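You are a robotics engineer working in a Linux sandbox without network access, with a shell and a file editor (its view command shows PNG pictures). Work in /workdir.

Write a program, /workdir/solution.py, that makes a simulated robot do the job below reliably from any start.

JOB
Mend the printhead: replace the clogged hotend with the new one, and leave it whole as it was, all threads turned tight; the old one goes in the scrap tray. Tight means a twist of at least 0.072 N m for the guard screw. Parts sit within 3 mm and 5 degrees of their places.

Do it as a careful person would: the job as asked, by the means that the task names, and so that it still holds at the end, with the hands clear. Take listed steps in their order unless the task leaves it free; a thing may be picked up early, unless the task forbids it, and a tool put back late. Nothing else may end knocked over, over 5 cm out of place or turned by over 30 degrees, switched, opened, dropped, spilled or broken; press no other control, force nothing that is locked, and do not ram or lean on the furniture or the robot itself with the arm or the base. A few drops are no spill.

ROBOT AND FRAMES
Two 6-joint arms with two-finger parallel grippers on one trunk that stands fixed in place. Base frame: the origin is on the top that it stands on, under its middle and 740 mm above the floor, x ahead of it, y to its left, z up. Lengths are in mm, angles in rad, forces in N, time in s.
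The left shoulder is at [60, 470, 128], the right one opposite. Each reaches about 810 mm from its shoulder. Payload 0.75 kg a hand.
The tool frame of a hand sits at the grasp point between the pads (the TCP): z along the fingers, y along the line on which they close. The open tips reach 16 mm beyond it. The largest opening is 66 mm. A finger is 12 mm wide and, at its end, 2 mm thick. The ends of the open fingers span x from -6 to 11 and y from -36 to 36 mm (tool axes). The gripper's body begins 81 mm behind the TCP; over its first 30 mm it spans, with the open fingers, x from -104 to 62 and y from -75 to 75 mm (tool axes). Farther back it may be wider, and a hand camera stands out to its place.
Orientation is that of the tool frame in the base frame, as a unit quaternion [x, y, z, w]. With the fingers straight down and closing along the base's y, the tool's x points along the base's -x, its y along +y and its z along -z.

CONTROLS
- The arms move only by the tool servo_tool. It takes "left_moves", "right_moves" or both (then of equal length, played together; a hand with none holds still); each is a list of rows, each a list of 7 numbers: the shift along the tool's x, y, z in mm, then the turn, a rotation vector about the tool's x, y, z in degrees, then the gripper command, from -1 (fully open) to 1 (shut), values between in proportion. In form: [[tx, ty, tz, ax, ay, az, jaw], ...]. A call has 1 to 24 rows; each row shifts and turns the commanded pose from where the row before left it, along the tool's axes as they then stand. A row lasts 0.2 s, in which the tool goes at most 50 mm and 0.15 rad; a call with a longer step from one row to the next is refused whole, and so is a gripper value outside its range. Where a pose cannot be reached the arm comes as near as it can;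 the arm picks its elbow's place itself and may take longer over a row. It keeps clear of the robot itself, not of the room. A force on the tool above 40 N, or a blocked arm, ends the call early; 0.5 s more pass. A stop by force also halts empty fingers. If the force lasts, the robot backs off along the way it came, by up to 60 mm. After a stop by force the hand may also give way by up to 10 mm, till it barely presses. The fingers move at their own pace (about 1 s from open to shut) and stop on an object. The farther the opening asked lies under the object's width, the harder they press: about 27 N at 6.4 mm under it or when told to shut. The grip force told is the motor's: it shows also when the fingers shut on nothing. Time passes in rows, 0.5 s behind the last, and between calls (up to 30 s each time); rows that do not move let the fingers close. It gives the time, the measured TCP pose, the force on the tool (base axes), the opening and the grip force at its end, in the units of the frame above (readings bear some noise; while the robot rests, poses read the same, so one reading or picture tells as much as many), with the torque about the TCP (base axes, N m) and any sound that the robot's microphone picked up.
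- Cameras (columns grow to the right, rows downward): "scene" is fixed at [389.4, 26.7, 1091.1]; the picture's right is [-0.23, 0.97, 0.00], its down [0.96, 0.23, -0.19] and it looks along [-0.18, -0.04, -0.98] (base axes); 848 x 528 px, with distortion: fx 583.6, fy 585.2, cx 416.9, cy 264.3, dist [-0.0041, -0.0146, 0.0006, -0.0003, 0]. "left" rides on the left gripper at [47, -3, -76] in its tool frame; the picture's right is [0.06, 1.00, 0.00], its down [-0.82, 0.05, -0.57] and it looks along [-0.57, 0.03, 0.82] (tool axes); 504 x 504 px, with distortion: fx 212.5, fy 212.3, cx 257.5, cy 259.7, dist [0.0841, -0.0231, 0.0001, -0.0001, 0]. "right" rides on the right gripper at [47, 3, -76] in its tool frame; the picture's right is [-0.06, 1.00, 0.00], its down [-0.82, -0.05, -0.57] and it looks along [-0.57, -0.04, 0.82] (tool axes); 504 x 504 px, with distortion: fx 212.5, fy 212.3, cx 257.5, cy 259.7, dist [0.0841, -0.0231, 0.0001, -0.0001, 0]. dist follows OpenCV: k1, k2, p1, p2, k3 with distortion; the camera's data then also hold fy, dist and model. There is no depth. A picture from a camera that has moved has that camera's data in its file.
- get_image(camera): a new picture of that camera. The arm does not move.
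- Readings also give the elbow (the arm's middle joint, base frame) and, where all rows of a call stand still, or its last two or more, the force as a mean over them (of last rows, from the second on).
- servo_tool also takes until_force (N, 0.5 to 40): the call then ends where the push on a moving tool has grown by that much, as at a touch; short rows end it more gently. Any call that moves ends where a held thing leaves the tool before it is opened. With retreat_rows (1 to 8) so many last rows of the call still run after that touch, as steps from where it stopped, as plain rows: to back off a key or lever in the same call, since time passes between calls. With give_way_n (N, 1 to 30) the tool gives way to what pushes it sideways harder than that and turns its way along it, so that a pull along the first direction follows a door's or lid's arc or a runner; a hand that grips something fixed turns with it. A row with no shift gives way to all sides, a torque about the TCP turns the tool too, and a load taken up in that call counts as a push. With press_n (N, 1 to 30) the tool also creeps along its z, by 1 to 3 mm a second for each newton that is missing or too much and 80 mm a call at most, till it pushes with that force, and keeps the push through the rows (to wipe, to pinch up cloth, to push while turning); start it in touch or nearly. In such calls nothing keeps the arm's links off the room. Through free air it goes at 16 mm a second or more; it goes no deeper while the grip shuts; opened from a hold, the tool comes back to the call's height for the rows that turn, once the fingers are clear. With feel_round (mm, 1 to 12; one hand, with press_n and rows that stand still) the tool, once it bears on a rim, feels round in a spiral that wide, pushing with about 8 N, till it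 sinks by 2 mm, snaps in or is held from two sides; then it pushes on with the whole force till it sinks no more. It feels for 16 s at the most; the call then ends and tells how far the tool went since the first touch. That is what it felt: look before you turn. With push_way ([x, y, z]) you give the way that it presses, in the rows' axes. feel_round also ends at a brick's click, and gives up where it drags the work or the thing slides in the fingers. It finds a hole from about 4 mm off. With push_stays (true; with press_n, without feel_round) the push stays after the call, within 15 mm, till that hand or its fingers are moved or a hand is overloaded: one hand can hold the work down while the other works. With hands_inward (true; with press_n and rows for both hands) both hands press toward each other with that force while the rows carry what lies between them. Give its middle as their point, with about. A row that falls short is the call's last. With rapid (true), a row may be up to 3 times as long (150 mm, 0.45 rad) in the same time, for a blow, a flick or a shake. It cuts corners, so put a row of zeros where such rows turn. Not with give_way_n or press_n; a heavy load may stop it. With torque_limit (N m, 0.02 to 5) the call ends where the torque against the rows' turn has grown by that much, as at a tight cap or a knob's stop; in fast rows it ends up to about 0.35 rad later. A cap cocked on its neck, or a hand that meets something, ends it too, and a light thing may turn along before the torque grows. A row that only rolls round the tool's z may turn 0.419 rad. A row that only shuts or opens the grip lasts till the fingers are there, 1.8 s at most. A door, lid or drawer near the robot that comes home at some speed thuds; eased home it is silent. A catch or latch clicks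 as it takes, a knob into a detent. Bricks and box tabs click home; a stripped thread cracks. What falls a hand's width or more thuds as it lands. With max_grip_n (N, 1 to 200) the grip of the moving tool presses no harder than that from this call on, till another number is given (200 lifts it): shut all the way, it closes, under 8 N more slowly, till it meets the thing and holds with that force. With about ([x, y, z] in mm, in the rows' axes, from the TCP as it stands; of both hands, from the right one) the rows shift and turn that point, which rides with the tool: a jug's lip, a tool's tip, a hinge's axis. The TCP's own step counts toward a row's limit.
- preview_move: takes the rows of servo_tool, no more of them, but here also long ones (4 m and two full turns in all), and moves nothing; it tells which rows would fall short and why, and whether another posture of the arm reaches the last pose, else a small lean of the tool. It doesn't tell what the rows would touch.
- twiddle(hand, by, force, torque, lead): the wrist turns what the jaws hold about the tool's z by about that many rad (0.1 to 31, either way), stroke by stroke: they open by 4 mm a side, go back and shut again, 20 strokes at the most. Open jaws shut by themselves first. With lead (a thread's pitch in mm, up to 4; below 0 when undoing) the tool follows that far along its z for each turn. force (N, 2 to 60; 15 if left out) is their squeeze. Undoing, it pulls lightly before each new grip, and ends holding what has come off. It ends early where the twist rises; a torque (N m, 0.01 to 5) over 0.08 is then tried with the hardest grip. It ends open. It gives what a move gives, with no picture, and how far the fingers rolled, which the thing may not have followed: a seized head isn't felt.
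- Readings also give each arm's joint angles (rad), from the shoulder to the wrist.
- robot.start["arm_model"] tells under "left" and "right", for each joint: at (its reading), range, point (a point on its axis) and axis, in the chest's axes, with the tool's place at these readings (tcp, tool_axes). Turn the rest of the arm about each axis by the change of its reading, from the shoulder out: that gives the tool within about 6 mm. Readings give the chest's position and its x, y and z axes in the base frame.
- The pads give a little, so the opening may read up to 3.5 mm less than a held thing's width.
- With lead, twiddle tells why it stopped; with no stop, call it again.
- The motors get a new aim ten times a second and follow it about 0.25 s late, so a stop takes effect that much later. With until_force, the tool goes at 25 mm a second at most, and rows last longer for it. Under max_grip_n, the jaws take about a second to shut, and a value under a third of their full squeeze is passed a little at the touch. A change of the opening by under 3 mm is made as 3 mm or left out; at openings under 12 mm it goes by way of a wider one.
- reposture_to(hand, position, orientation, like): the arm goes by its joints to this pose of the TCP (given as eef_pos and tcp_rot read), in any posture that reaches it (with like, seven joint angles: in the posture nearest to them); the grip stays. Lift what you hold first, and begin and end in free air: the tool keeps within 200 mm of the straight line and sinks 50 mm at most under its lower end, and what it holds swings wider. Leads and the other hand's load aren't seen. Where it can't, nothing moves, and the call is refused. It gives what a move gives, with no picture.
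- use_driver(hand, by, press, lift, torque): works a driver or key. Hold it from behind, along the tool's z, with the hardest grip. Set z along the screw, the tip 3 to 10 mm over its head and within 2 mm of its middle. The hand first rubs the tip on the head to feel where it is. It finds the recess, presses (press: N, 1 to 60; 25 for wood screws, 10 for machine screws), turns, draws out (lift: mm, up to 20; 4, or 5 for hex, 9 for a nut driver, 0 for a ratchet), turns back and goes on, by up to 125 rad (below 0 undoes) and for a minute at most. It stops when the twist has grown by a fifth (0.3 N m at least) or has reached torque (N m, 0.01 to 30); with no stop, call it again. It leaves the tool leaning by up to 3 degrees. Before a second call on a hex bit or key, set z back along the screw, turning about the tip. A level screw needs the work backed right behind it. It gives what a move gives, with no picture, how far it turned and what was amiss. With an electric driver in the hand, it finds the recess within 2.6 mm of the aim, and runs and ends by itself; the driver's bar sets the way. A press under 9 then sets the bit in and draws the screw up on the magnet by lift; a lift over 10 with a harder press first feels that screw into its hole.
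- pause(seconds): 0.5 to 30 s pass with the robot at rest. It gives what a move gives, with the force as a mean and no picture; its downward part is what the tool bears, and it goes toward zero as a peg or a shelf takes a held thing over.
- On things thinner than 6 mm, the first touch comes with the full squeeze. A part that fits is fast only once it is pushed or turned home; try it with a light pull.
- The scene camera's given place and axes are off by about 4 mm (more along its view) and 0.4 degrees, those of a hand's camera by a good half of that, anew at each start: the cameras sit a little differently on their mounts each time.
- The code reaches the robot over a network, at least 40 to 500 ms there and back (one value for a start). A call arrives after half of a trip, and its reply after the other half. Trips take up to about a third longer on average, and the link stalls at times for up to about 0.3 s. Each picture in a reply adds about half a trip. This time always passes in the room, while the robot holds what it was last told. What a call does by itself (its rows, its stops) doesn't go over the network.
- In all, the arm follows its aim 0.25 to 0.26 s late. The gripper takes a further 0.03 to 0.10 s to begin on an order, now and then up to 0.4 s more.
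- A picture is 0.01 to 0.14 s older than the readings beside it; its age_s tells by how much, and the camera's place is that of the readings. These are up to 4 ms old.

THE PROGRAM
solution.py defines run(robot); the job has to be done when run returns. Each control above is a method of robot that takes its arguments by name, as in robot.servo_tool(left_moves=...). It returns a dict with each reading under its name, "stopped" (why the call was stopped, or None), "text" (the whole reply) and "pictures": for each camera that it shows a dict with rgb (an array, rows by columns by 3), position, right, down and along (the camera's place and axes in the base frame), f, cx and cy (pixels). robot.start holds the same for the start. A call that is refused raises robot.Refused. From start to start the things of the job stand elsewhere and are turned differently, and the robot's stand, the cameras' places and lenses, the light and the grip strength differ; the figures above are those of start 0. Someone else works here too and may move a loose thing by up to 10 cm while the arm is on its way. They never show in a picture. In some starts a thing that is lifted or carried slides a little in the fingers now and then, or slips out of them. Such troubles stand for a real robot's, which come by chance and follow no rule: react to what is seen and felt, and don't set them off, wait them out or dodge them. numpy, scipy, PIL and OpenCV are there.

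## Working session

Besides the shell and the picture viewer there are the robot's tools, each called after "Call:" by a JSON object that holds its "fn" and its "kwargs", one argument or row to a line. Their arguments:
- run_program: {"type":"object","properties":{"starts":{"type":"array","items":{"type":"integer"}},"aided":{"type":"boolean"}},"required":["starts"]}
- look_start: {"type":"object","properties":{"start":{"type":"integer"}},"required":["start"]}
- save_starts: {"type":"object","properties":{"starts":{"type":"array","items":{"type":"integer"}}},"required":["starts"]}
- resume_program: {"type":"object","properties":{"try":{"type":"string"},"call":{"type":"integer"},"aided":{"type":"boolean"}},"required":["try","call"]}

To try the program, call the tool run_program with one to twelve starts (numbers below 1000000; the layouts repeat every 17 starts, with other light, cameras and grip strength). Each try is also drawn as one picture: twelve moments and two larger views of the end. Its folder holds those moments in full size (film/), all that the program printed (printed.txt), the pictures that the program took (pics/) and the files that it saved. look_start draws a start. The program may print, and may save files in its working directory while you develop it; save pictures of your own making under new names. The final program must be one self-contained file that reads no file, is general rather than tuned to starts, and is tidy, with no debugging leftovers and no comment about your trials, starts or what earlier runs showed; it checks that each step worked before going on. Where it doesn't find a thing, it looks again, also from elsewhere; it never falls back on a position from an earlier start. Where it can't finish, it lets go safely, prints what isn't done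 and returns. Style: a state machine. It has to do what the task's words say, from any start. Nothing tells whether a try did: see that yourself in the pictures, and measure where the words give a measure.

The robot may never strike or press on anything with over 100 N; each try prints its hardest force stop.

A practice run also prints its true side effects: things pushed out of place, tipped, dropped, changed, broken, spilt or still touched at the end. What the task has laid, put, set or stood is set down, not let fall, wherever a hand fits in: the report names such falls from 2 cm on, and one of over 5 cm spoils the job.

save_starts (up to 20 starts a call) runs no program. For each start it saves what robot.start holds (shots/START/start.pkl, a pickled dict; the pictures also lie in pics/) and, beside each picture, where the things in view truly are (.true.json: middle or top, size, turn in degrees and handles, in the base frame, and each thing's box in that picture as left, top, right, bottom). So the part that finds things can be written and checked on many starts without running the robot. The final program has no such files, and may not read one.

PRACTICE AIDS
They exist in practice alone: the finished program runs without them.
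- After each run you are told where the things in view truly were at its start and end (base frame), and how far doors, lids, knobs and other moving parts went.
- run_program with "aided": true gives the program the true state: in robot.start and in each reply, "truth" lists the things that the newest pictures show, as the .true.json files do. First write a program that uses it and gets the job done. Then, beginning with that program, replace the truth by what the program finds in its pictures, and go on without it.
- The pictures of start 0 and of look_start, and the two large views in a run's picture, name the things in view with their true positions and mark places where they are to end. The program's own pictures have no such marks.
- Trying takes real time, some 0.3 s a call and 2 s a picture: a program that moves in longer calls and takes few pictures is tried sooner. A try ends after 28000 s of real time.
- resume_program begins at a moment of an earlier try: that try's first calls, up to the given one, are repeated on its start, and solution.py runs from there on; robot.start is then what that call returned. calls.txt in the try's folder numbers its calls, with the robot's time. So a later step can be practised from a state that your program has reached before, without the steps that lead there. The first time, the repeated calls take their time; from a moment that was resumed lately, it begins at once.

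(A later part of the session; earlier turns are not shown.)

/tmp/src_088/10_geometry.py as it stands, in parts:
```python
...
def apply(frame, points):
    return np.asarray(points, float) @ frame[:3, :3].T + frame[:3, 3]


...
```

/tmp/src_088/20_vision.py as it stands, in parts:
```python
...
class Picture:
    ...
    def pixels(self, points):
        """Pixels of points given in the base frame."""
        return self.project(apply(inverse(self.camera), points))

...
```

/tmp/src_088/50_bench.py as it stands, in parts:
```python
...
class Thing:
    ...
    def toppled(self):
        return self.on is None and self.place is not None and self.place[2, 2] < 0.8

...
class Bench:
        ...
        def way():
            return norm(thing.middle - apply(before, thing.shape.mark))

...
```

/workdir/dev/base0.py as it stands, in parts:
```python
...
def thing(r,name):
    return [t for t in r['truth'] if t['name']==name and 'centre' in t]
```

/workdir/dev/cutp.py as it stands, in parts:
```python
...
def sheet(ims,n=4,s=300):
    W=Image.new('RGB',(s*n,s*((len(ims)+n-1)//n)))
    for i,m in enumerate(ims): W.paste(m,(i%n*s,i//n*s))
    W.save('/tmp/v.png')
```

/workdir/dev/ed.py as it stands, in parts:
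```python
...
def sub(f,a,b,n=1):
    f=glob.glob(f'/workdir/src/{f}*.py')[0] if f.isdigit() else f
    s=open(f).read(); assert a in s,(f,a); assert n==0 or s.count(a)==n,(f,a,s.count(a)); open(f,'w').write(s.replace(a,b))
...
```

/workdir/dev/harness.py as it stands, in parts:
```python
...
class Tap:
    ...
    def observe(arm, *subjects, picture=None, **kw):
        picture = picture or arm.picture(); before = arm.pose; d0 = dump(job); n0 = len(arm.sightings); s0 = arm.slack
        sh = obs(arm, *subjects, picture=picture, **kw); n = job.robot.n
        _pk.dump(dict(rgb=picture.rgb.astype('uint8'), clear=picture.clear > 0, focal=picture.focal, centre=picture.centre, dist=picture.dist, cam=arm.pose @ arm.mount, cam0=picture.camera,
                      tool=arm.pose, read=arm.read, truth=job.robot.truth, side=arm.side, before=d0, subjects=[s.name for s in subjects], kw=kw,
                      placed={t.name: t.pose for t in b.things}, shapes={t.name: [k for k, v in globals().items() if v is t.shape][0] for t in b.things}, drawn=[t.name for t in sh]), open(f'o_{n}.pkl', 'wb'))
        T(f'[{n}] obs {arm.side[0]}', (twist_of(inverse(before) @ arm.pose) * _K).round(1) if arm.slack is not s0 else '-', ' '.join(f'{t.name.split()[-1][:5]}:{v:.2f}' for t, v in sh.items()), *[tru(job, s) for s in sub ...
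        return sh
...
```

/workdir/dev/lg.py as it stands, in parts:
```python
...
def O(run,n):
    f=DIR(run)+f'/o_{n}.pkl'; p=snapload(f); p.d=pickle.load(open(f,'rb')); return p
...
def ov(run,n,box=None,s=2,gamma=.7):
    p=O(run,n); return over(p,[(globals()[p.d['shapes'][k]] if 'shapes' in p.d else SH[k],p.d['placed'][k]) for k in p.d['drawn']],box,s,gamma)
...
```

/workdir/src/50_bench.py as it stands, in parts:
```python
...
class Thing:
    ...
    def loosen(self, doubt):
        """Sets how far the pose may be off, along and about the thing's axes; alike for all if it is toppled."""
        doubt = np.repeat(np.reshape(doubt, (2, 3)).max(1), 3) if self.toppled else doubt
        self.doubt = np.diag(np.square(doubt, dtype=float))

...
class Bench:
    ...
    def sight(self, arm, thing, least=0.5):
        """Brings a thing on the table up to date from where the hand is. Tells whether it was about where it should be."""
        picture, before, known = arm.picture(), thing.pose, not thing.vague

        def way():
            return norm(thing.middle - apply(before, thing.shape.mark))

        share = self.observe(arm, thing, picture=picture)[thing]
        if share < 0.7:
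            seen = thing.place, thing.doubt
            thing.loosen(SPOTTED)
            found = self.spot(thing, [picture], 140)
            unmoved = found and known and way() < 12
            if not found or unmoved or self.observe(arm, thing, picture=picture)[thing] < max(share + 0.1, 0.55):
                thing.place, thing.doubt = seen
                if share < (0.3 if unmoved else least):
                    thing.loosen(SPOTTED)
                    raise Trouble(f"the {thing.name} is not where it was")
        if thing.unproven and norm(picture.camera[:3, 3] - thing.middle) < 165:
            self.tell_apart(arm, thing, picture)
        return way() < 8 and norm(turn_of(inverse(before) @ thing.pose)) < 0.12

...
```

```bash
cd /workdir; cat src/40_arm.py; cat dev/harness.py; cat dev/mk.sh
```

```text
# --------------------------------------------------------------------------- the arms

UPPER_ARM, ELBOW_OFFSET, FOREARM, HAND = np.hypot(60, 300), np.arctan2(60, 300), 300.0, 199.8
FULL_OPENING = 66.0
HAND_BALLS = [(0, 0, -96, 35), (45, 0, -90, 28), (-45, 0, -100, 28), (-76, 0, -108, 30), (0, 0, -135, 38), (0, 0, -170, 35)]
JOINT_SAG = np.array([0, -0.012, -0.011, 0, -0.002, 0])
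JOINT_PLAY = np.array([0.004, 0.0105, 0.008, 0.003, 0.0025, 0.006])
JOINT_STIFFNESS = np.array([240.0, 240.0, 240.0, 75.0, 75.0, 15.0]) * 1000


def jaw_for(opening):
    return float(np.clip(1 - 2 * opening / FULL_OPENING, -1, 1))


def path_between(start, end, step, turn_step=0.11):
    """Evenly spaced poses along the straight way from start to end, end included."""
    turn = turn_of(inverse(start) @ end)
    count = int(max(1, np.ceil(norm(end[:3, 3] - start[:3, 3]) / step), np.ceil(norm(turn) / turn_step)))
    return [pose(start[:3, 3] + (end[:3, 3] - start[:3, 3]) * share, (start @ pose(turn=turn * share))[:3, :3])
            for share in np.arange(1, count + 1) / count]


class Arm:
    """One arm: its kinematics, what its readings are off by, and moves to true poses."""

    def __init__(self, robot, side):
        self.robot, self.side = robot, side
        model = robot.start["arm_model"][side]
        self.shoulder = np.array(model["point"][1]) + robot.start["chest position"]
        self.sense = np.sign(model["axis"][0][2])
        self.limits = np.delete(model["range"], 2, 0)
        self.note(robot.start)
        self.command = self.read.copy()
        self.jaw = jaw_for(self.opening)
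        self.mount = inverse(self.read) @ Picture(robot.start["pictures"][side]).camera
        self.other = None
        self.errors = np.zeros(12)
        self.stand_doubt = np.array([4, 4, 2, 0.003, 0.003, 0.003])
        self.sightings = []
        self.slack = np.zeros(6)
        self.slack_pose = self.read
        self.weight = 0.0
        self.lag = np.c_[JOINT_SAG, JOINT_PLAY]
        self.way, self.trim = np.zeros(6), np.zeros(3)
        self.lag_doubt = np.tile(np.diag([0.004, 0.002]) ** 2, (6, 1, 1))

    # ---- kinematics

    def links(self, q):
        """The elbow's and the wrist's place and the tool's pose at joint angles q."""
        base = spin(Z, self.sense * q[0])[:3, :3]
        elbow = self.shoulder + base @ [np.sin(q[1] + ELBOW_OFFSET), 0, np.cos(q[1] + ELBOW_OFFSET)] * UPPER_ARM
        forearm = base @ spin(Y, q[1] + q[2])[:3, :3]
        wrist = elbow + forearm[:, 2] * FOREARM
        turn = forearm @ (spin(Z, self.sense * q[3]) @ spin(Y, q[4]) @ spin(Z, self.sense * q[5]))[:3, :3]
        return elbow, wrist, pose(wrist + turn[:, 2] * HAND, turn)

    def forward(self, q):
        return self.links(q)[2]

    def slopes(self, q, point=(0, 0, 0)):
        """How a point of the tool moves with each joint."""
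        return np.column_stack([apply(self.forward(q + nudge) - self.forward(q), point) for nudge in np.eye(6) * 1e-4]) * 1e4

    def joints(self, tool):
        """Joint angles for a tool pose, elbow up; stretched out toward it if it is too far."""
        wrist = tool[:3, 3] - tool[:3, 2] * HAND - self.shoulder
        heading = np.arctan2(wrist[1], wrist[0])
        bend = np.arccos(np.clip((wrist @ wrist - UPPER_ARM ** 2 - FOREARM ** 2) / (2 * UPPER_ARM * FOREARM), -1, 1))
        lean = np.arctan2(norm(wrist[:2]), wrist[2]) - np.arctan2(FOREARM * np.sin(bend), UPPER_ARM + FOREARM * np.cos(bend))
        rest = (spin(Z, heading) @ spin(Y, lean + bend))[:3, :3].T @ tool[:3, :3]
        return np.array([self.sense * heading, lean - ELBOW_OFFSET, bend + ELBOW_OFFSET,
                         self.sense * np.arctan2(rest[1, 2], rest[0, 2]), np.arccos(np.clip(rest[2, 2], -1, 1)),
                         self.sense * np.arctan2(rest[2, 1], -rest[2, 0])])

    def heading(self, point):
        return np.arctan2(point[1] - self.shoulder[1], point[0] - self.shoulder[0])

    def reaches(self, tool):
        """Whether the arm gets to a true pose with room to spare in all joints, and without a straight wrist."""
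        q = self.joints(tool)
        read = q - self.errors[:6]
        return bool((read > self.limits[:, 0] + 0.04).all() and (read < self.limits[:, 1] - 0.04).all()
                    and q[2] > ELBOW_OFFSET + 0.42 and q[4] > 0.25 and abs(q[3]) < 1.7)

    def balls(self, q, opening=None):
        """The fingers (ten balls), the hand and the forearm at joint angles q, as rows of x, y, z and radius."""
        half = (self.opening if opening is None else opening) / 2
        pairs = np.array([(2.5, half + 2, 10, 6), (2, half + 6, -8, 12), (0, half + 12, -35, 17), (0, half + 14, -62, 22),
                          (0, 50, -96, 28)])
        hand = np.vstack([pairs, pairs * (1, -1, 1, 1), HAND_BALLS])
        elbow, wrist, tool = self.links(q)
        return np.vstack([np.c_[apply(tool, hand[:, :3]), hand[:, 3]], np.c_[np.linspace(wrist, elbow, 7), np.full(7, 36)]])

    def trunk_balls(self, q):
        """The arm's foot and its upper arm, likewise."""
        foot = np.c_[self.shoulder - [(0, 0, 75), (0, 0, 10)], [80, 100]]
        return np.vstack([foot, np.c_[np.linspace(self.shoulder, self.links(q)[0], 7), np.full(7, 36)]])

    # ---- from readings to true poses and back

    def note(self, reply):
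        """Takes in the readings of a reply. The joints tell the hand's turn more steadily than its quaternion does."""
        self.reply = reply
        self.read = pose(reply[self.side + "_eef_pos"], self.forward(np.delete(reply[self.side + "_joint angles"], 2))[:3, :3])
        self.opening = reply[self.side + "_opening"]
        self.heard = reply.get("heard") or ""

    def call(self, control, **arguments):
        reply = control(**arguments)
        self.note(reply)
        self.other.note(reply)

    def modelled(self, read, errors):
        return from_twist(errors[6:]) @ self.forward(self.joints(read) + errors[:6])

    def true(self, read=None):
        """The true pose at a reading: joint and base errors, and near the last sighting what these left over."""
        read = self.read if read is None else read
        apart = twist_of(inverse(self.slack_pose) @ read)
        nearness = np.exp(-(norm(apart[:3]) / 120) ** 2 - (norm(apart[3:]) / 0.8) ** 2)
        return self.modelled(read, self.errors) @ from_twist(self.slack * nearness)

    @property
    def pose(self):
        return self.true()

    def reading_for(self, target):
        read = target
        for _ in range(5):
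            read = read @ inverse(self.true(read)) @ target
        return read

    def sighted(self, tool, covariance):
        """Takes in that the tool was seen to be truly at this pose."""
        whiten = np.linalg.inv(np.linalg.cholesky(covariance + np.diag([0.6] * 3 + [0.003] * 3) ** 2))
        others = [s for s in self.sightings if norm(twist_of(inverse(s[0]) @ self.read) * (1, 1, 1, 100, 100, 100)) > 20]
        self.sightings = others[-24:] + [(self.read, tool, whiten)]
        sigma = np.r_[0.008, 0.012, 0.015, 0.05, 0.05, 0.05, self.stand_doubt]

        def misses(errors):
            return np.concatenate([w @ twist_of(inverse(self.modelled(r, errors)) @ t) for r, t, w in self.sightings]
                                  + [errors / sigma])

        for _ in range(2 if len(self.sightings) < 3 else 1):
            miss = misses(self.errors)
            slopes = np.column_stack([misses(self.errors + nudge) - miss for nudge in np.diag(sigma * 1e-3)]) * 1e3
            self.errors = self.errors - np.linalg.lstsq(slopes, miss, rcond=None)[0] * sigma
        self.slack = twist_of(inverse(self.modelled(self.read, self.errors)) @ tool)
        self.slack_pose = self.read

    def anchor(self):
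        """Moves the frame of the sightings onto the arm's own stand, and gives that change."""
        change = inverse(level(from_twist(self.errors[6:]), 0))
        self.sightings = [(read, change @ tool, whiten) for read, tool, whiten in self.sightings]
        self.errors[6:] = twist_of(change @ from_twist(self.errors[6:]))
        return change

    # ---- the hand's camera

    def picture(self, blank=True):
        self.call(self.robot.pause, seconds=0.5)
        picture = Picture(self.robot.get_image(camera=self.side)["pictures"][self.side])
        picture.camera = self.pose @ self.mount
        if blank:
            blank_fingers(picture, self.mount, self.opening)
        return picture

    def facing(self, point, turn, tilt, distance, aside=14):
        """The pose from which the camera sees a point aside of the fingers' way. The angles are in degrees."""
        tool = leaning((0, 0, 0), self.heading(point) + turn * DEG, tilt * DEG)
        return shift(*(point - apply(tool, self.mount[:3, 3] + distance * spin(Y, -aside * DEG)[:3, 2]))) @ tool

    def calibrate_camera(self):
        """Finds where the camera truly sits on the hand from the outline of the fingers."""
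        picture, fingers, given = self.picture(blank=False), finger_shape(self.opening), self.mount

        def mount(x):
            return shift(*x[:3]) @ given @ pose(turn=x[3:])

        steps = np.arange(-8, 8.1, 1)
        places = grid(steps, steps, steps)
        scores = contrast(picture, fingers, [inverse(given) @ shift(*-place) for place in places], 0.9)
        fit = Fit(picture, lambda x: [(fingers, inverse(mount(x)))], [3, 3, 3, 0.003, 0.003, 0.003], (3, 2, 1.5),
                  np.r_[places[scores.argmax()], 0, 0, 0])
        if fit.share[0] > 0.8:
            self.mount = mount(fit.x)
        return fit.share[0] > 0.8

    # ---- moving
    # A joint trails its command by a sag and, with the way that it last turned, by its play: both are learnt.

    def send(self, commands, opening=None, **options):
        """Plays commanded poses, a row each or more where they lie far apart."""
        if opening is not None:
            self.jaw = jaw_for(opening)
        commands = [part for start, end in zip([self.command] + commands, commands) for part in path_between(start, end, 48, 0.14)]
        for first in range(0, len(commands), 24):
            rows, command = [], self.command
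            for following in commands[first:first + 24]:
                step, command = twist_of(inverse(command) @ following), following
                rows.append([*map(float, step[:3]), *map(float, step[3:] / DEG), self.jaw])
            self.call(self.robot.servo_tool, **{self.side + "_moves": rows}, **options)
            self.command = command
            short = [f"the {key}" for key in self.reply if "out of reach" in key]
            why = self.reply["stopped"] or "".join(short)
            if why:
                self.hold()
                raise Trouble(why)

    def hold(self):
        """Commands the pose that the arm is in outright, where it is not known what the commanded pose has become."""
        self.command = self.aim(self.joints(self.read))
        with contextlib.suppress(self.robot.Refused):
            self.call(self.robot.reposture_to, hand=self.side, position=self.command[:3, 3].tolist(),
                      orientation=Rotation.from_matrix(self.command[:3, :3]).as_quat().tolist(),
                      like=self.reply[self.side + "_joint angles"])

    def bend(self, q, weight=None):
        """How far the joints yield to a weight in the hand."""
        return self.slopes(q)[2] * (self.weight if weight is None else weight) / JOINT_STIFFNESS

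    def aim(self, q, way=0):
        """The command that brings the joints to q, turning the given ways."""
        return self.forward(q + self.lag[:, 0] + way * self.lag[:, 1] + self.bend(q))

    def follow(self, path, opening=None, touch=False, **options):
        """Leads the joints through a list of angles. With touch, things may be in the way, and nothing is learnt."""
        at = self.joints(self.read)
        leg, commands = np.zeros(6), []
        for q in path:
            step = np.where(np.abs(q - at) > 0.0012, q - at, 0)
            leg, at = np.where(leg * step < 0, step, leg + step), at + step
            commands.append(self.aim(at, np.sign(leg)))
        self.send(commands, opening, **options)
        self.way = np.sign(leg)
        if not touch:
            self.learn_lag(self.way * (np.abs(leg) > 0.004))

    def move(self, target, step=25.0, **options):
        """Goes straight to a true pose, by so many mm a row."""
        self.follow([self.joints(tool) for tool in path_between(self.read, self.reading_for(target), step)], **options)

    def learn_lag(self, way):
        gap = wrap(self.joints(self.command) - self.joints(self.read)) - self.bend(self.joints(self.read))
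        for joint, (lag, doubt) in enumerate(zip(self.lag, self.lag_doubt)):
            shares = np.array([1, way[joint]])
            miss = gap[joint] - lag @ shares
            if not way[joint]:
                miss = np.sign(miss) * max(0, abs(miss) - lag[1] - 0.002)
            if miss:
                doubt += np.diag([0.0006 ** 2 + (abs(miss) > 0.009) * miss ** 2, 0.0002 ** 2])
                gain = doubt @ shares / (shares @ doubt @ shares + 0.0016 ** 2)
                lag += gain * miss
                doubt -= np.outer(gain, shares @ doubt)
        self.lag[:, 1] = np.clip(self.lag[:, 1], 0.5 * JOINT_PLAY, 1.8 * JOINT_PLAY)
        self.trim = np.zeros(3)

    def approach(self, target, run):
        """Comes to a true pose from the end of run, with a run-up in every joint, so that their friction acts the same each time."""
        wanted = self.reading_for(target)
        goal, above = self.joints(wanted), self.joints(shift(*run) @ wanted)
        along = unit(run) @ self.slopes(goal)
        way = np.sign(np.select([np.abs(above - goal) > 0.002, np.abs(along) > 20], [above - goal, along], (1, 1, 1, -1, 1, 1)))
        back = goal + way * np.maximum(np.abs(above - goal), 0.012)
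        self.follow([back, back, (goal + above) / 2, goal], touch=True)

    def settle(self, target, within=0.5, tries=6, point=(0, 0, 0), run=10 * Z):
        """Comes down on a true pose again and again, trimming the aim, till a point of the tool ends where it should."""
        for attempt in range(tries):
            self.approach(shift(*self.trim) @ target, run)
            miss = apply(target, point) - apply(self.pose, point)
            if norm(miss * (1, 1, 0.5)) < within:
                break
            self.trim = np.clip(self.trim + miss * max(0.45, 0.8 - 0.2 * attempt), -4, (4, 4, 9))

    def nudge(self, *offsets):
        """Shifts the command by each offset in turn, which leaves every joint's friction as it is."""
        self.send([shift(*offset) @ self.command for offset in offsets])

    def dip(self, depth, rows=1):
        """Lowers the hand by its shoulder alone, with the other joints slack, so that none of them slips and shifts it aside."""
        turn = -depth / self.slopes(self.joints(self.read))[2, 1] * np.eye(6)[1]
        start = self.joints(self.command) + (np.sign(turn) - self.way) * self.lag[:, 1]
        self.send([self.forward(q) for q in np.linspace(start, start + turn, rows + 1)[1:]])
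        self.way = np.sign(turn)

    def dip_drift(self, depth):
        """How the fingertips move in a dip, in which the elbow and the wrist creep along a little."""
        slope = self.slopes(self.joints(self.read), (0, 0, TIP)) @ (0, 1, 0.2, 0, 0.2, 0)
        return -depth * slope / slope[2]

    def feel(self, width, force):
        """Feels round on a rim for the way in, and pushes home."""
        self.call(self.robot.servo_tool, **{self.side + "_moves": [[0] * 6 + [self.jaw]] * 2}, press_n=force, feel_round=width)
        self.hold()

    def press(self, forces):
        """Pushes straight down with one force after the other, and keeps the hand upright and over its place."""
        home = self.read.copy()
        lead = wrap(self.joints(self.command) - self.joints(home))
        give = self.bend(self.joints(home), -1)
        for force in forces:
            goal = self.joints(shift(0, 0, self.read[2, 3] - home[2, 3]) @ home)
            lead += 0.7 * (goal - self.joints(self.read))
            self.send([self.forward(goal + lead + give * force)])
            yield force

    def ease(self):
        """Takes the push out of the command, so that the hand stays where it is when it lets go."""
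        q = self.joints(self.read)
        lead = wrap(self.joints(self.command) - self.joints(self.aim(q)))
        self.send([self.aim(q, np.clip(lead / self.lag[:, 1], -0.8, 0.8))])

    def grip(self, opening, **options):
        self.send([self.command] * 2, opening, **options)
        return self.opening


# ---- development harness
import pickle as _pk, glob as _glob, time as _time, traceback as _tb
np.set_printoptions(suppress=True, linewidth=220, precision=2)
_K = np.array([1, 1, 1, 1 / DEG, 1 / DEG, 1 / DEG])
from builtins import print
_LOG = open('trace.txt', 'w')
def T(*a): print(*a, file=_LOG, flush=True)
class Tap:
    def __init__(s, r): s._r = r; s.start = r.start; s.Refused = r.Refused; s.log = []; s.n = 0; s.truth = {}; s.clock = 0; s.limit = 1500
    def __getattr__(s, k):
        f = getattr(s._r, k)
        def g(**kw):
            if s.n > s.limit: raise SystemExit
            r = f(**kw); s.n += 1; s.clock = r.get('clock', s.clock)
            if 'truth' in r: s.truth = r['truth']
            if r.get('heard') or r.get('stopped'): T(f'[{s.n}] !!', r.get('heard'), r.get('stopped'))
            s.log.append((s.n, k, kw, {a: b for a, b in r.items() if a not in ('pictures', 'text')})); return r
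        return g
_TRUE = {'fan guard': ('fan guard', (-26, 0, 53.5)), 'fan duct': ('fan duct', (-26, 0, 29)), 'neck clamp': ('neck clamp', (-7, 0, 34.5)), 'new hotend': ('new hotend', (-32, 0, 23)),
         'clogged hotend': ('clogged hotend', (-32, 0, 23)), 'carriage': ('printhead carriage', (0, 0, 30)), 'electric driver': ('electric cross screwdriver shaft', (0, 0, 0)),
         'tool block': ('tool block', (0, 42.5, 35)), 'scrap tray': ('scrap tray', (0, 0, 13)), 'small fan': ('small fan', (-29, 0, 49))}
def tru(job, th):
    n, p = _TRUE.get(th.name, (None, None))
    for t in job.robot.truth or []:
        if t['name'] == n and ('pivot' if 'shaft' in n else 'centre') in t:
            c = np.array(t['pivot' if 'shaft' in n else 'centre'], float)
            return f' est{apply(th.pose, p).round(1)} true{c} y{(yaw_of(th.pose)/DEG-90+180)%360-180:.1f}/{t.get("yaw")} t{tilt_of(th.pose)/DEG:.1f}/{t.get("tilt", t.get("axis"))}'
    return ''
def scr(job): return [(t['centre'], t['yaw'], t['tilt']) for t in job.robot.truth or [] if t['name'] == 'guard screw']
def rel(job):
    c = [t['centre'] for t in job.robot.truth or [] if t['name'] == 'printhead carriage']; c = np.array(c[0]) * (1, 1, 0) if c else 0
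    return ' | '.join('%d %d %d y%d t%d' % (*(t['centre'] - c), t['yaw'], t['tilt']) for t in job.robot.truth or [] if t['name'] in ('small fan', 'fan guard', 'guard screw'))
def dump(job):
    ref = lambda o: None if o is None else ('arm', o.side) if isinstance(o, Arm) else ('thing', o.name)
    return dict(n=job.robot.n, near=job.near.side, arms=[{k: v for k, v in a.__dict__.items() if k not in ('robot', 'reply', 'other')} for a in job.arms],
                things={t.name: dict(on=ref(t.on), place=t.place, doubt=t.doubt, state=getattr(t, 'state', None), fallen=t.fallen, unproven=t.unproven, shape=[k for k, v in globals().items() if v is t.shape][0], hold=t.holds.index(t.hold) if hasattr(t, 'holds') else None) for t in job.bench.all},
                job={k: v for k, v in job.__dict__.items() if k in ('bar', 'bar_as_found', 'driver_yaw', 'screw_bias')}, room=job.room and job.room.map, scene=job.bench.scene_change)
def undump(job, d, reply):
    job.robot.n = d['n']; arms = {a.side: a for a in job.arms}; th = {t.name: t for t in job.bench.all}
    for a, v in zip(job.arms, d['arms']):
        a.__dict__.update(v); a.trim = np.zeros(3); a.way = np.zeros(6); a.robot = job.robot
        if reply:
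            a.note(reply); assert norm(a.read[:3, 3] - v['read'][:3, 3]) < 5, 'replay differs from the checkpoint'
    job.near = arms[d['near']]; job.far = [a for a in job.arms if a is not job.near][0]
    for n, v in d['things'].items():
        t = th[n]; t.place, t.doubt = v['place'], v['doubt']; t.on = v['on'] and (arms if v['on'][0] == 'arm' else th)[v['on'][1]]
        if v['state']: t.state = v['state']
        if 'fallen' in v: t.fallen, t.unproven, t.shape = v['fallen'], v['unproven'], globals()[v['shape']]
        if v.get('hold') is not None: t.hold = t.holds[v['hold']]
    job.__dict__.update(d['job']); job.driver_yaw = job.driver_yaw if 'driver_home' not in d['job'] or d['job']['driver_home'] is None else yaw_of(d['job']['driver_home']); job.room = Room.__new__(Room); job.room.map = d['room']; job.bench.scene_change = d['scene']
def ck(job, name):
    T(f'=== {name} call {job.robot.n} t={job.robot.clock:.0f}'); _pk.dump(dump(job), open(f'ck_{job.robot.n}.pkl', 'wb'))
def instrument(job, stop=None):
    global print
    if getattr(print, '__name__', '') != 'both':
        plain = print
        def both(*a, file=None, **k):
            plain(*a, file=file, **k)
            if file is None: plain(f'[{job.robot.n}] ##', *a, file=_LOG, flush=True)
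        print = both
    b = job.bench; obs = b.observe
    def observe(arm, *subjects, picture=None, **kw):
        picture = picture or arm.picture(); before = arm.pose; d0 = dump(job); n0 = len(arm.sightings); s0 = arm.slack
        sh = obs(arm, *subjects, picture=picture, **kw); n = job.robot.n
        _pk.dump(dict(rgb=picture.rgb.astype('uint8'), clear=picture.clear > 0, focal=picture.focal, centre=picture.centre, dist=picture.dist, cam=arm.pose @ arm.mount, cam0=picture.camera,
                      tool=arm.pose, read=arm.read, truth=job.robot.truth, side=arm.side, before=d0, subjects=[s.name for s in subjects], kw=kw,
                      placed={t.name: t.pose for t in b.things}, shapes={t.name: [k for k, v in globals().items() if v is t.shape][0] for t in b.things}, drawn=[t.name for t in sh]), open(f'o_{n}.pkl', 'wb'))
        T(f'[{n}] obs {arm.side[0]}', (twist_of(inverse(before) @ arm.pose) * _K).round(1) if arm.slack is not s0 else '-', ' '.join(f'{t.name.split()[-1][:5]}:{v:.2f}' for t, v in sh.items()), *[tru(job, s) for s in subjects], *[('H', apply(inverse(job.carriage.pose), s.pose[:3, 3] if s is job.driver else s.middle).round(1)) for s in subjects if norm(s.middle - job.nest.middle) < 250], *([scr(job)] if any(isinstance(s, Screw) for s in subjects) else []))
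        return sh
    b.observe = observe; sp = b.spot
    def spot(thing, *a, **kw):
        r = sp(thing, *a, **kw); T(f'[{job.robot.n}] spot', thing.name, r and (thing.pose[:2, 3].round(), round(yaw_of(thing.pose) / DEG), thing.pose[2, :3].round(1)), tru(job, thing) if r else ''); return r
    b.spot = spot
    for name in [k for k in vars(Job) if not k.startswith('_') and callable(vars(Job)[k]) and k not in ('run', 'over', 'raised', 'above_seat', 'come_down', 'attempt', 'on_guides', 'in_tray', 'grasp_for', 'way_to_take', 'held', 'note_grip', 'check_hold', 'check_grip', 'read_bar', 'face_driver')]:
        def wrapd(f=getattr(job, name), name=name):
            def g(*a, **kw):
                if f.__func__.__code__.co_argcount == 1 and name not in ('map_room', 'look_round', 'draw_bit', 'inspect_guard', 'screw_misses', 'note_screws', 'screws_in_posts', 'land_guard', 'guard_gap', 'seat_carriage', 'place_in_tray', 'lose_fan'): ck(job, name)
                elif name not in ('carriage_lifted', 'screw_misses', 'guard_gap', 'screws_in_posts'): T(f'[{job.robot.n}] t={job.robot.clock:.0f} >', name, *[getattr(x, 'name', getattr(x, 'side', '')) for x in a], *([a[1].holds.index(a[2])] if name == 'take' else []))
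                if name == stop: raise SystemExit
                r = f(*a, **kw)
                if name in ('set_bit', 'run_driver', 'draw_bit', 'draw_off', 'lower', 'screws_in_posts'): T('   ->', name, r, *([scr(job)] if a and a[0] is job.guard or name == 'draw_bit' else []), *(['bit %.1f' % job.bit_height] if 'bit' in name or 'driver' in name else []))
                if name == 'carriage_lifted' and r: T(f'[{job.robot.n}]   -> lifted', (twist_of(job.carriage.place) * _K).round(1), tru(job, job.carriage))
                if name in ('screw_misses', 'guard_gap'): T('   ->', name, np.round(r, 1).tolist(), 'h %.1f' % job.raised(job.guard), rel(job))
                if name == 'inspect_guard': T('   ->', [(round(s.place[2, 3], 1), s.state) for s in job.screws], scr(job))
                return r
            return g
        setattr(job, name, wrapd())
def begin(robot, resume=None, stop=None):
    robot = Tap(robot)
    if resume:
        run_, call = resume; folder = sorted(_glob.glob(f'/workdir/runs/{run_}*'))[0]; d = _pk.load(open(f'{folder}/ck_{call}.pkl', 'rb'))
        reply = robot.start if 'left_eef_pos' in robot.start else robot._r.pause(seconds=0.5)
        robot.start = _pk.load(open(f'{folder}/start.pkl' if _glob.glob(f'{folder}/start.pkl') else f'/workdir/shots/{folder.split("start")[-1]}/start.pkl', 'rb')); _pk.dump(robot.start, open('start.pkl', 'wb')); job = Job(robot); undump(job, d, reply)
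        if reply is not robot._r.start: robot.n += 1
        for a in job.arms:
            if hasattr(a, 'given_mount'): a.lag[:, 0] = JOINT_SAG; a.lag_doubt = np.tile(np.diag([0.004, 0.001]) ** 2, (6, 1, 1)); del a.given_mount; a.hold()
    else: job = Job(robot); _pk.dump(robot.start, open('start.pkl', 'wb'))
    instrument(job, stop); return job
def harness(robot, body, resume=None, stop=None, limit=1500):
    job = begin(robot, resume, stop); job.robot.limit = job.robot.n + limit
    try: body(job)
    except SystemExit: print('stopped')
    except BaseException: _tb.print_exc(limit=-3); T(_tb.format_exc())
    finally: ck(job, 'end'); _pk.dump(job.robot.log, open('log.pkl', 'wb')); print('t', job.robot.clock, 'calls', job.robot.n)
#!/bin/bash
# usage: mk.sh 'python expression for run(robot)' [extra files]
cd /workdir; e="$1"; shift; cat src/*.py dev/harness.py "$@" > solution.py; printf "\n\ndef run(robot):\n    $e\n" >> solution.py; python3 -m py_compile solution.py; python3 -m pyflakes solution.py 2>/dev/null | head
```

```bash
cd /workdir; cat dev/t2.sh; cat dev/lg.py | head -60; grep -n "new_in" runs/088_start49/trace.txt | head -3; awk '/=== new_in/{c++} c>=1' runs/088_start49/trace.txt | cut -c1-220 | head -50
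```

```text
#!/bin/bash
# compact trace: t2.sh run [from-pattern]
f=$(ls -d /workdir/runs/$1*|head -1)/trace.txt
awk -v a=${2:-0} -v b=${3:-99999} '{if(match($0,/^\[[0-9]+\]/)){n=substr($0,2,RLENGTH-2)+0} if(n>=a&&n<=b)print}' $f | sed -E "s/\('H'.*//; s/array\(//g; s/\[[-0-9. ]+\] print:[0-9.]+ carri:[0-9.]+//; s/ +/ /g" | grep -v "spot tool\|spot scrap\|back_off\|map_room\|> remove" | cut -c1-${4:-170}
import pickle,sys,glob
sys.path.insert(0,'/workdir/dev')
from sn import *
def DIR(run): return sorted(glob.glob(f'/workdir/runs/{run}*'))[0]
def load(run): return pickle.load(open(DIR(run)+'/log.pkl','rb'))
def rd(r,s): return pose(r[s+'_eef_pos'],Rotation.from_quat(r[s+'_tcp_rot']).as_matrix())
def show(run,a,b,side,point=(0,0,0),names=()):
    for n,k,kw,r in load(run):
        if a<=n<=b and k!='get_image' and side+'_eef_pos' in r:
            mv=kw.get(side+'_moves'); q=np.delete(r[side+'_joint angles'],2)
            t=[(x.get('pivot') or x.get('centre')) for x in r.get('truth',[]) if any(m in x['name'] for m in names)]
            print(n,f"{r['clock']:.1f}",len(mv) if mv else '-',apply(rd(r,side),point).round(1),(q*1000).round().astype(int),np.round(r[side+'_contact_force']),r[side+'_opening'],r.get('heard') or '',*t)
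def O(run,n):
    f=DIR(run)+f'/o_{n}.pkl'; p=snapload(f); p.d=pickle.load(open(f,'rb')); return p
SH={'printhead':NEST,'carriage':CARRIAGE,'fan guard':GUARD,'fan duct':DUCT,'neck clamp':CLAMP,'clogged hotend':OLD_HOTEND,'new hotend':NEW_HOTEND,'small fan':FAN_HUB,'left guard screw':SCREW,'right guard screw':SCREW,'electric driver':DRIVER,'tool block':BLOCK,'scrap tray':TRAY,'leaflet':LEAFLET}
def ov(run,n,box=None,s=2,gamma=.7):
    p=O(run,n); return over(p,[(globals()[p.d['shapes'][k]] if 'shapes' in p.d else SH[k],p.d['placed'][k]) for k in p.d['drawn']],box,s,gamma)
def CK(run,n): return pickle.load(open(DIR(run)+f'/ck_{n}.pkl','rb'))
class _R:
    start=pickle.load(open('/workdir/shots/2/start.pkl','rb'))
def cmds(run,ckn,a,b,side,point=(0,0,0),ckrun=None):
    d=CK(ckrun or run,ckn); arm=Arm(_R,side); arm.__dict__.update(d['arms'][side=='right']); c=arm.command; ql=arm.joints(arm.read)
    for n,k,kw,r in load(run):
        if n<=ckn: continue
        mv=kw.get(side+'_moves')
        if mv:
            for m in mv: c=c@pose(m[:3],np.array(m[3:6])*DEG)
            R=rd(r,side)
            if a<=n<=b:
                q=np.delete(r[side+'_joint angles'],2); qc=arm.joints(c)
                print(n,len(mv),'tip',apply(R,point).round(1),'q',(q*1000).round().astype(int),'c-q',((qc-q)*1000).round().astype(int),'dq',((q-ql)*1000).round().astype(int),np.round(r[side+'_contact_force']))
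            ql=np.delete(r[side+'_joint angles'],2)
            if r.get('stopped'): c=R
def hist(run,side,a,b,*names):
    for n,k,kw,r in load(run):
        if a<=n<=b and k!='get_image':
            mv=np.array(kw.get(side+'_moves',[[0]*7]))
            if side+'_moves' not in kw: continue
            print(n,f"{r['clock']:.0f}",len(mv),'%.0f/%.0f'%(np.linalg.norm(mv[:,:3],axis=1).max(),np.linalg.norm(mv[:,3:6],axis=1).max()),apply(rd(r,side),(3.8,0,16)).round(1),'op',r[side+'_opening'],'gf',round(r[side+'_gripper_force']),np.round(r[side+'_contact_force']).astype(int),r.get('heard') or '',(r['stopped'] or '')[:18],*[(*map(int,t['centre']),int(t['yaw']),t['tilt']) for t in r.get('truth',[]) if 'centre' in t and any(m in t['name'] for m in names)])
def gh(run,side,a,b,*names):
    for n,k,kw,r in load(run):
        if a<=n<=b and side+'_moves' in kw:
            T=r.get('truth',[]); c=[t['centre'] for t in T if t['name']=='printhead carriage']; c=np.array(c[0])*(1,1,0) if c else np.zeros(3)
            print(n,f"{r['clock']:.0f}",len(kw[side+'_moves']),'F' if 'feel_round' in kw else '',apply(rd(r,side),(3.8,0,16)).round(1),r[side+'_opening'],np.round(r[side+'_contact_force']).astype(int),r.get('heard') or '',(r['stopped'] or '')[28:48],*[' '.join(map(str,(*(t['centre']-c).astype(int),'y%d'%t['yaw'],'t%d|'%t['tilt']))) for t in T if 'centre' in t and 'tilt' in t and any(m in t['name'] for m in names)], r['text'][r['text'].find('felt'):][:0] if 'text' in r else '')
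def JOB(run,n):
    folder=DIR(run)
    class R:
        start=pickle.load(open(folder+'/start.pkl','rb')); Refused=KeyError
    job=Job(R); d=CK(run,n); arms={a.side:a for a in job.arms}; th={t.name:t for t in job.bench.all}
    for a,v in zip(job.arms,d['arms']): a.__dict__.update(v)
    job.near=arms[d['near']]; job.far=job.near.other
    for k,v in d['things'].items():
        t=th[k]; t.place,t.doubt=v['place'],v['doubt']; t.on=v['on'] and (arms if v['on'][0]=='arm' else th)[v['on'][1]]
    job.room=Room.__new__(Room); job.room.map=d['room']; return job
148:=== new_in call 340 t=583
172:=== new_in call 358 t=613
193:=== new_in call 372 t=642
=== new_in call 340 t=583
[340] t=583 > install new hotend
[340] t=583 > remove new hotend
[340] t=583 > fetch left new hotend 
[343] obs r [ 0.1  0.9 -0.6 -0.2  0.1 -0.1] print:0.88 carri:0.70 hoten:0.66  est[ 97.1 -84.7   8.8] true[ 99. -88.  11.] y-175.7/-178.0 t0.0/0 ('H', array([ -89.9, -135.6,   13.8]))
[343] spot new hotend (array([ 101., -117.]), -86, array([0., 0., 1.]))  est[ 98.3 -84.6  11. ] true[ 99. -88.  11.] y-175.8/-178.0 t0.0/0
[343] obs r [-0.1  0.1 -0.4 -0.   0.1  0. ] print:0.88 carri:0.72 hoten:0.66  est[ 96.9 -84.8   9.1] true[ 99. -88.  11.] y-175.8/-178.0 t0.0/0 ('H', array([ -89.9, -135.7,   14.1]))
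[343] t=587 > take left new hotend  0
[347] obs l - hoten:0.00  est[ 97.1 -84.7   8.8] true[183. -94.  11.] y-175.7/-174.0 t0.0/2 ('H', array([ -89.8, -135.6,   13.8]))
[347] spot new hotend False 
[347] ## Trouble: the new hotend is not where it was
=== recover call 347 t=598
[349] t=601 > back_off left
[350] t=603 > back_off right
[351] t=604 > look_round
[351] t=604 > map_room
[358] spot tool block (array([ 288., -197.]), 5, array([ 0., -0.,  1.]))  est[ 284.9 -154.8   35.1] true[ 287. -155.   35.] y-85.5/-85.0 t0.3/0
[358] spot electric driver (array([ 287., -196.]), -5, array([0., 0., 1.]))  est[ 287.  -195.9    5.9] true[ 291. -197.    6.] y-94.7/None t0.9/[-0.01, -0.02, 1.0]
[358] spot scrap tray (array([  67., -270.]), 90, array([-0., -0.,  1.]))  est[  66.9 -269.9    8.6] true[  66. -271.   13.] y-0.1/-90.0 t0.1/0
[358] spot fan guard (array([147., 213.]), 0, array([0., 0., 1.]))  est[120.6 213.1   3.4] true[123. 211.   3.] y-90.1/-90.0 t0.2/0
[358] spot fan duct (array([224., 198.]), -1, array([0., 0., 1.]))  est[198.3 198.   19.5] true[200. 197.  19.] y-90.6/-90.0 t0.1/0
[358] spot neck clamp (array([ 47., 159.]), 45, array([-0.,  0.,  1.]))  est[ 41.7 154.1   5.2] true[ 44. 152.   5.] y-44.8/-45.0 t0.0/0
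[358] spot new hotend (array([ 186., -124.]), -81, array([0., 0., 1.]))  est[180.6 -92.7  11. ] true[183. -94.  11.] y-170.7/-174.0 t0.0/2
[358] spot clogged hotend (array([  39., -276.]), -150, array([-0.,  0.,  1.]))  est[  67.1 -260.4   15.1] true[  67. -262.   15.] y120.0/120.0 t0.0/0
=== new_in call 358 t=613
[358] t=613 > install new hotend
[358] t=613 > remove new hotend
[358] t=613 > fetch left new hotend 
[361] obs r - hoten:0.47  est[183.9 -90.3   9.8] true[183. -94.  11.] y-163.0/-174.0 t0.1/2 ('H', array([  -7.2, -141.9,   14.8]))
[361] spot new hotend (array([ 187., -124.]), -80, array([0., 0., 1.]))  est[181.  -92.8  11. ] true[183. -94.  11.] y-169.9/-174.0 t0.0/2
[361] obs r - hoten:0.44  est[181.  -92.8  11. ] true[183. -94.  11.] y-169.9/-174.0 t0.0/2 ('H', array([  -7.8, -143.8,   16. ]))
[361] ## Trouble: the new hotend is not where it was
=== recover call 361 t=627
[363] t=631 > back_off left
[364] t=632 > back_off right
[365] t=634 > look_round
[365] t=634 > map_room
[372] spot tool block (array([ 288., -197.]), 5, array([ 0., -0.,  1.]))  est[ 284.9 -154.8   35.1] true[ 287. -155.   35.] y-85.5/-85.0 t0.3/0
[372] spot electric driver (array([ 287., -196.]), -5, array([0., 0., 1.]))  est[ 287.  -195.9    5.9] true[ 291. -197.    6.] y-94.7/None t0.9/[-0.01, -0.02, 1.0]
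[372] spot scrap tray (array([  67., -270.]), 90, array([-0., -0.,  1.]))  est[  66.9 -269.9    8.6] true[  66. -271.   13.] y-0.1/-90.0 t0.1/0
[372] spot fan guard (array([147., 213.]), 0, array([0., 0., 1.]))  est[120.6 213.1   3.4] true[123. 211.   3.] y-90.1/-90.0 t0.2/0
[372] spot fan duct (array([224., 198.]), -1, array([0., 0., 1.]))  est[198.3 198.   19.5] true[200. 197.  19.] y-90.6/-90.0 t0.1/0
[372] spot neck clamp (array([ 47., 159.]), 45, array([-0.,  0.,  1.]))  est[ 41.7 154.1   5.2] true[ 44. 152.   5.] y-44.8/-45.0 t0.0/0
[372] spot new hotend (array([ 187., -125.]), -80, array([0., 0., 1.]))  est[181.2 -93.2  11. ] true[183. -94.  11.] y-170.4/-174.0 t0.0/2
[372] spot clogged hotend (array([  39., -276.]), -150, array([-0.,  0.,  1.]))  est[  67.1 -260.4   15.1] true[  67. -262.   15.] y120.0/120.0 t0.0/0
=== new_in call 372 t=642
[372] t=642 > install new hotend
[372] t=642 > remove new hotend
[372] t=642 > fetch left new hotend 
[375] obs r - hoten:0.41  est[181.2 -93.2  11. ] true[183. -94.  11.] y-170.4/-174.0 t0.0/2 ('H', array([  -7.4, -144.1,   16. ]))
```

```bash
cd /workdir; cat > /tmp/a.py <<'E'
from lg import *
p=O('088_start49',375)
c=p.pixels(apply(p.d['placed']['new hotend'],(-32,0,23))[None])[0].astype(int)
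box=(c[0]-70,c[1]-70,c[0]+70,c[1]+70)
a=ov('088_start49',375,box,4)
p2=O('088_start49',343); c=p2.pixels(apply(p2.d['placed']['new hotend'],(-32,0,23))[None])[0].astype(int)
b=ov('088_start49',343,(c[0]-70,c[1]-70,c[0]+70,c[1]+70),4)
sheet([a,b],2,'/tmp/v.png')
E
cd dev; PYTHONPATH=$PYTHONPATH:/workdir/dev python3 /tmp/a.py
```

```text
(no output)
```

View /tmp/v.png

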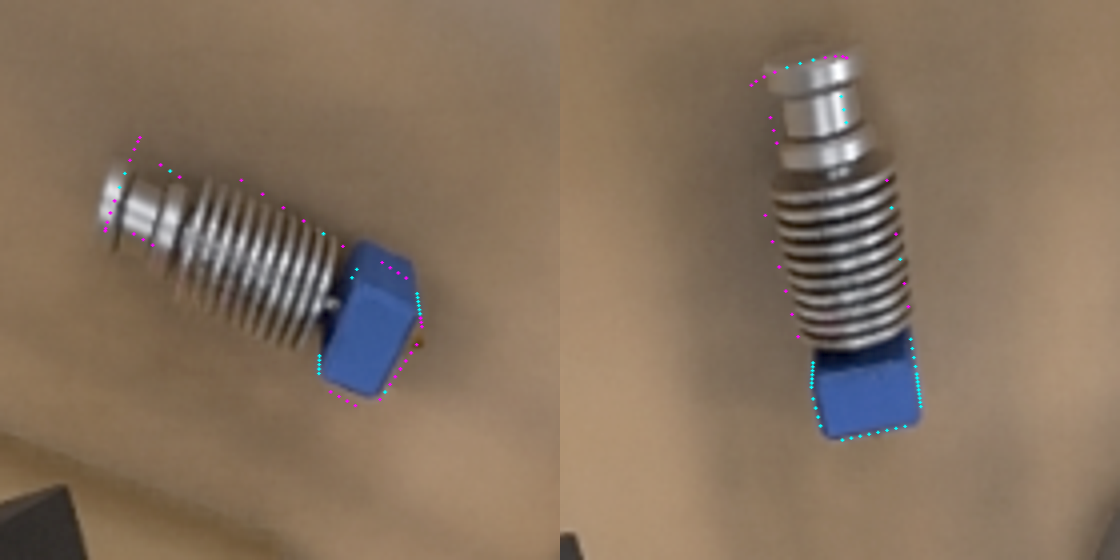

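```bash
cd /workdir; cat dev/ed.py; cat > /tmp/e.py <<'E'
import sys; sys.path.insert(0,'/workdir/dev')
from ed import *
sub('50','''            unmoved = found and known and way() < 12
            if not found or unmoved or self.observe(arm, thing, picture=picture)[thing] < max(share + 0.1, 0.55):
                thing.place, thing.doubt = seen
                if share < (0.3 if unmoved else least):''','''            unmoved = found and way() < 12
            if not found or (unmoved and known) or self.observe(arm, thing, picture=picture)[thing] < max(share + 0.1, 0.55):
                thing.place, thing.doubt = seen
                if share < (min(0.3, least) if unmoved else least):''')
sub('50','''alike for all if it is toppled."""
        doubt = np.repeat(np.reshape(doubt, (2, 3)).max(1), 3) if self.toppled else doubt''','''alike for all if it has had a fall."""
        if self.toppled or (self.fallen and self.on is None):
            doubt = np.repeat(np.reshape(doubt, (2, 3)).max(1), 3)''')
E
python3 /tmp/e.py; dev/t2.sh 088_start47 195 330 200 | head -70
```

```text
import glob
def sub(f,a,b,n=1):
    f=glob.glob(f'/workdir/src/{f}*.py')[0] if f.isdigit() else f
    s=open(f).read(); assert a in s,(f,a); assert n==0 or s.count(a)==n,(f,a,s.count(a)); open(f,'w').write(s.replace(a,b))
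def between(f,a,b,new):
    f=glob.glob(f'/workdir/src/{f}*.py')[0] if f.isdigit() else f
    s=open(f).read(); i=s.index(a); j=s.index(b,i+1) if b else len(s); open(f,'w').write(s[:i]+new+s[j:])
[196] obs l hoten:0.00 clamp:0.25 duct:0.75 fan:0.00 guard:0.96 est[160.2 73.1 64.1] true[162. 70. 64.] y-89.4/-90.0 t0.6/1 
[199] obs l hoten:0.00 clamp:0.00 duct:0.75 fan:0.00 guard:0.96 est[161.4 73.8 70.3] true[163. 70. 71.] y-89.2/-90.0 t0.7/1 
 -> draw_off True [([182.0, 100.0, 71.0], -65.0, 1), ([182.0, 40.0, 70.0], -95.0, 1)]
[199] t=269 > park fan guard left
[199] t=269 > free_spot left fan guard 
[199] t=269 > lay left fan guard 
[202] obs l hoten:0.40 clamp:0.60 duct:0.81 fan:0.75 guard:0.99 est[120. 211.2 51.8] true[122. 208. 52.] y-89.4/-90.0 t0.7/1 
[204] t=277 > let_go left fan guard 
[209] obs l hoten:0.60 clamp:0.50 duct:0.74 fan:0.81 guard:0.95 est[122.2 212.7 3.4] true[124. 210. 3.] y-89.6/-90.0 t0.1/0 
=== duct_off call 209 t=281
[209] t=281 > take left fan duct 0
[212] obs l hoten:1.00 clamp:0.03 duct:0.84 fan:1.00
[215] obs l hoten:0.11 clamp:0.03 duct:0.78 fan:1.00 est[160.6 72.8 29.5] true[162. 70. 29.] y-89.5/-90.0 t0.2/0 
[221] t=296 > draw_off fan duct
[230] obs l hoten:0.00 clamp:0.12 duct:0.94 fan:1.00 est[162.3 74.1 47.8] true[164. 71. 47.] y-89.7/-90.0 t0.6/1 
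[233] obs l hoten:0.00 clamp:0.38 duct:0.92 fan:1.00 est[162.8 74.9 82. ] true[164. 72. 82.] y-89.3/-90.0 t0.3/0 
 -> draw_off True
[233] t=319 > park fan duct left
[233] t=319 > free_spot left fan duct 
[233] t=319 > lay left fan duct 
[234] ## Trouble: the fan duct has slipped from the fingers
=== recover call 234 t=323
[235] t=323 > note_fall left fan duct
[235] t=323 > lose_fan
[237] t=325 > look_round
[239] !! thud stopped in row 8 (left hand): the held thing left the tool; the commanded pose is now the measured one
[240] ## Trouble: stopped in row 8 (left hand): the held thing left the tool; the commanded pose is now the measured one
=== recover call 240 t=329
[241] t=330 > note_fall left small fan
[244] t=333 > look_round
[251] spot electric driver ([ 183., -280.]), 2, [0., 0., 1.])) 
[251] spot fan guard ([148., 213.]), 0, [0., 0., 1.])) est[122.2 212.7 3.4] true[124. 209. 3.] y-89.6/-90.0 t0.1/0
[251] spot fan duct ([204., 151.]), 5, [0., 0., 1.])) est[178. 148.4 19. ] true[178. 143. 22.] y-84.8/-88.0 t0.0/11
[251] spot new hotend ([181., -64.]), -159, [0., 0., 1.])) est[210.4 -51.9 11. ] true[212. -53. 11.] y111.4/108.0 t0.0/0
[251] spot small fan ([199., 244.]), 4, [0., 0., 1.])) est[170.4 241.8 5. ] true[176. 241. 5.] y-85.9/94.0 t0.0/180
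=== duct_off call 251 t=337
[251] t=337 > park fan duct left
=== clamp_off call 251 t=337
[251] t=337 > take left neck clamp 0
[254] obs l hoten:0.93 clamp:0.88
[257] obs l hoten:0.82 clamp:0.94 est[179.6 73.2 34.9] true[181. 70. 35.] y-89.4/-90.0 t0.0/0 
[260] t=370 > draw_off neck clamp
[267] obs l hoten:0.79 clamp:0.88 est[179.1 74. 61.9] true[180. 71. 62.] y-89.8/-90.0 t0.5/0 
[270] obs l hoten:0.79 clamp:0.92 est[180.4 73.3 72. ] true[182. 70. 72.] y-89.8/-90.0 t0.9/0 
 -> draw_off True
[270] t=381 > park neck clamp left
[270] t=381 > free_spot left neck clamp 
[270] t=381 > lay left neck clamp 
[273] obs l - clamp:0.98 est[ 41.1 153.6 48.5] true[ 43. 151. 48.] y-44.6/-45.0 t0.1/1 
[276] t=389 > let_go left neck clamp 
[281] obs l hoten:0.40 clamp:0.99 est[ 41.9 152.8 5.8] true[ 44. 151. 5.] y-43.9/-44.0 t0.0/0 
=== old_out call 281 t=394
[288] t=400 > take left clogged hotend 1
[288] ## Trouble: the left hand cannot get at the clogged hotend
=== recover call 288 t=400
[292] t=404 > look_round
[299] spot electric driver ([ 183., -280.]), 2, [0., 0., 1.])) 
[299] spot fan guard ([148., 213.]), 0, [0., 0., 1.])) est[122.2 212.7 3.4] true[124. 209. 3.] y-89.6/-90.0 t0.1/0
[299] spot fan duct ([204., 151.]), 4, [0., 0., 1.])) est[178.2 149.3 19. ] true[179. 144. 22.] y-85.7/-88.0 t0.0/10
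[299] spot neck clamp ([ 47., 158.]), 46, [-0., -0., 1.])) est[ 41.9 152.8 5.8] true[ 44. 151. 5.] y-43.9/-44.0 t0.0/0
[299] spot new hotend ([180., -53.]), -171, [0., 0., 1.])) est[212. -48.3 11. ] true[212. -53. 11.] y99.1/108.0 t0.0/0
[299] spot small fan ([202., 247.]), 4, [0., 0., 1.])) est[172.9 244.4 5. ] true[176. 241. 5.] y-85.5/94.0 t0.0/180
=== old_out call 299 t=408
[306] t=438 > take left clogged hotend 1
[306] ## Trouble: the left hand cannot get at the clogged hotend
=== recover call 306 t=438
[310] t=442 > look_round
[317] spot electric driver ([ 183., -280.]), 2, [0., 0., 1.])) 
[317] spot fan guard ([148., 213.]), 0, [0., 0., 1.])) est[122.2 212.7 3.4] true[124. 209. 3.] y-89.6/-90.0 t0.1/0
[317] spot fan duct ([204., 151.]), 5, [0., 0., 1.])) est[178.1 149.2 19. ] true[179. 144. 22.] y-85.3/-88.0 t0.0/10
```

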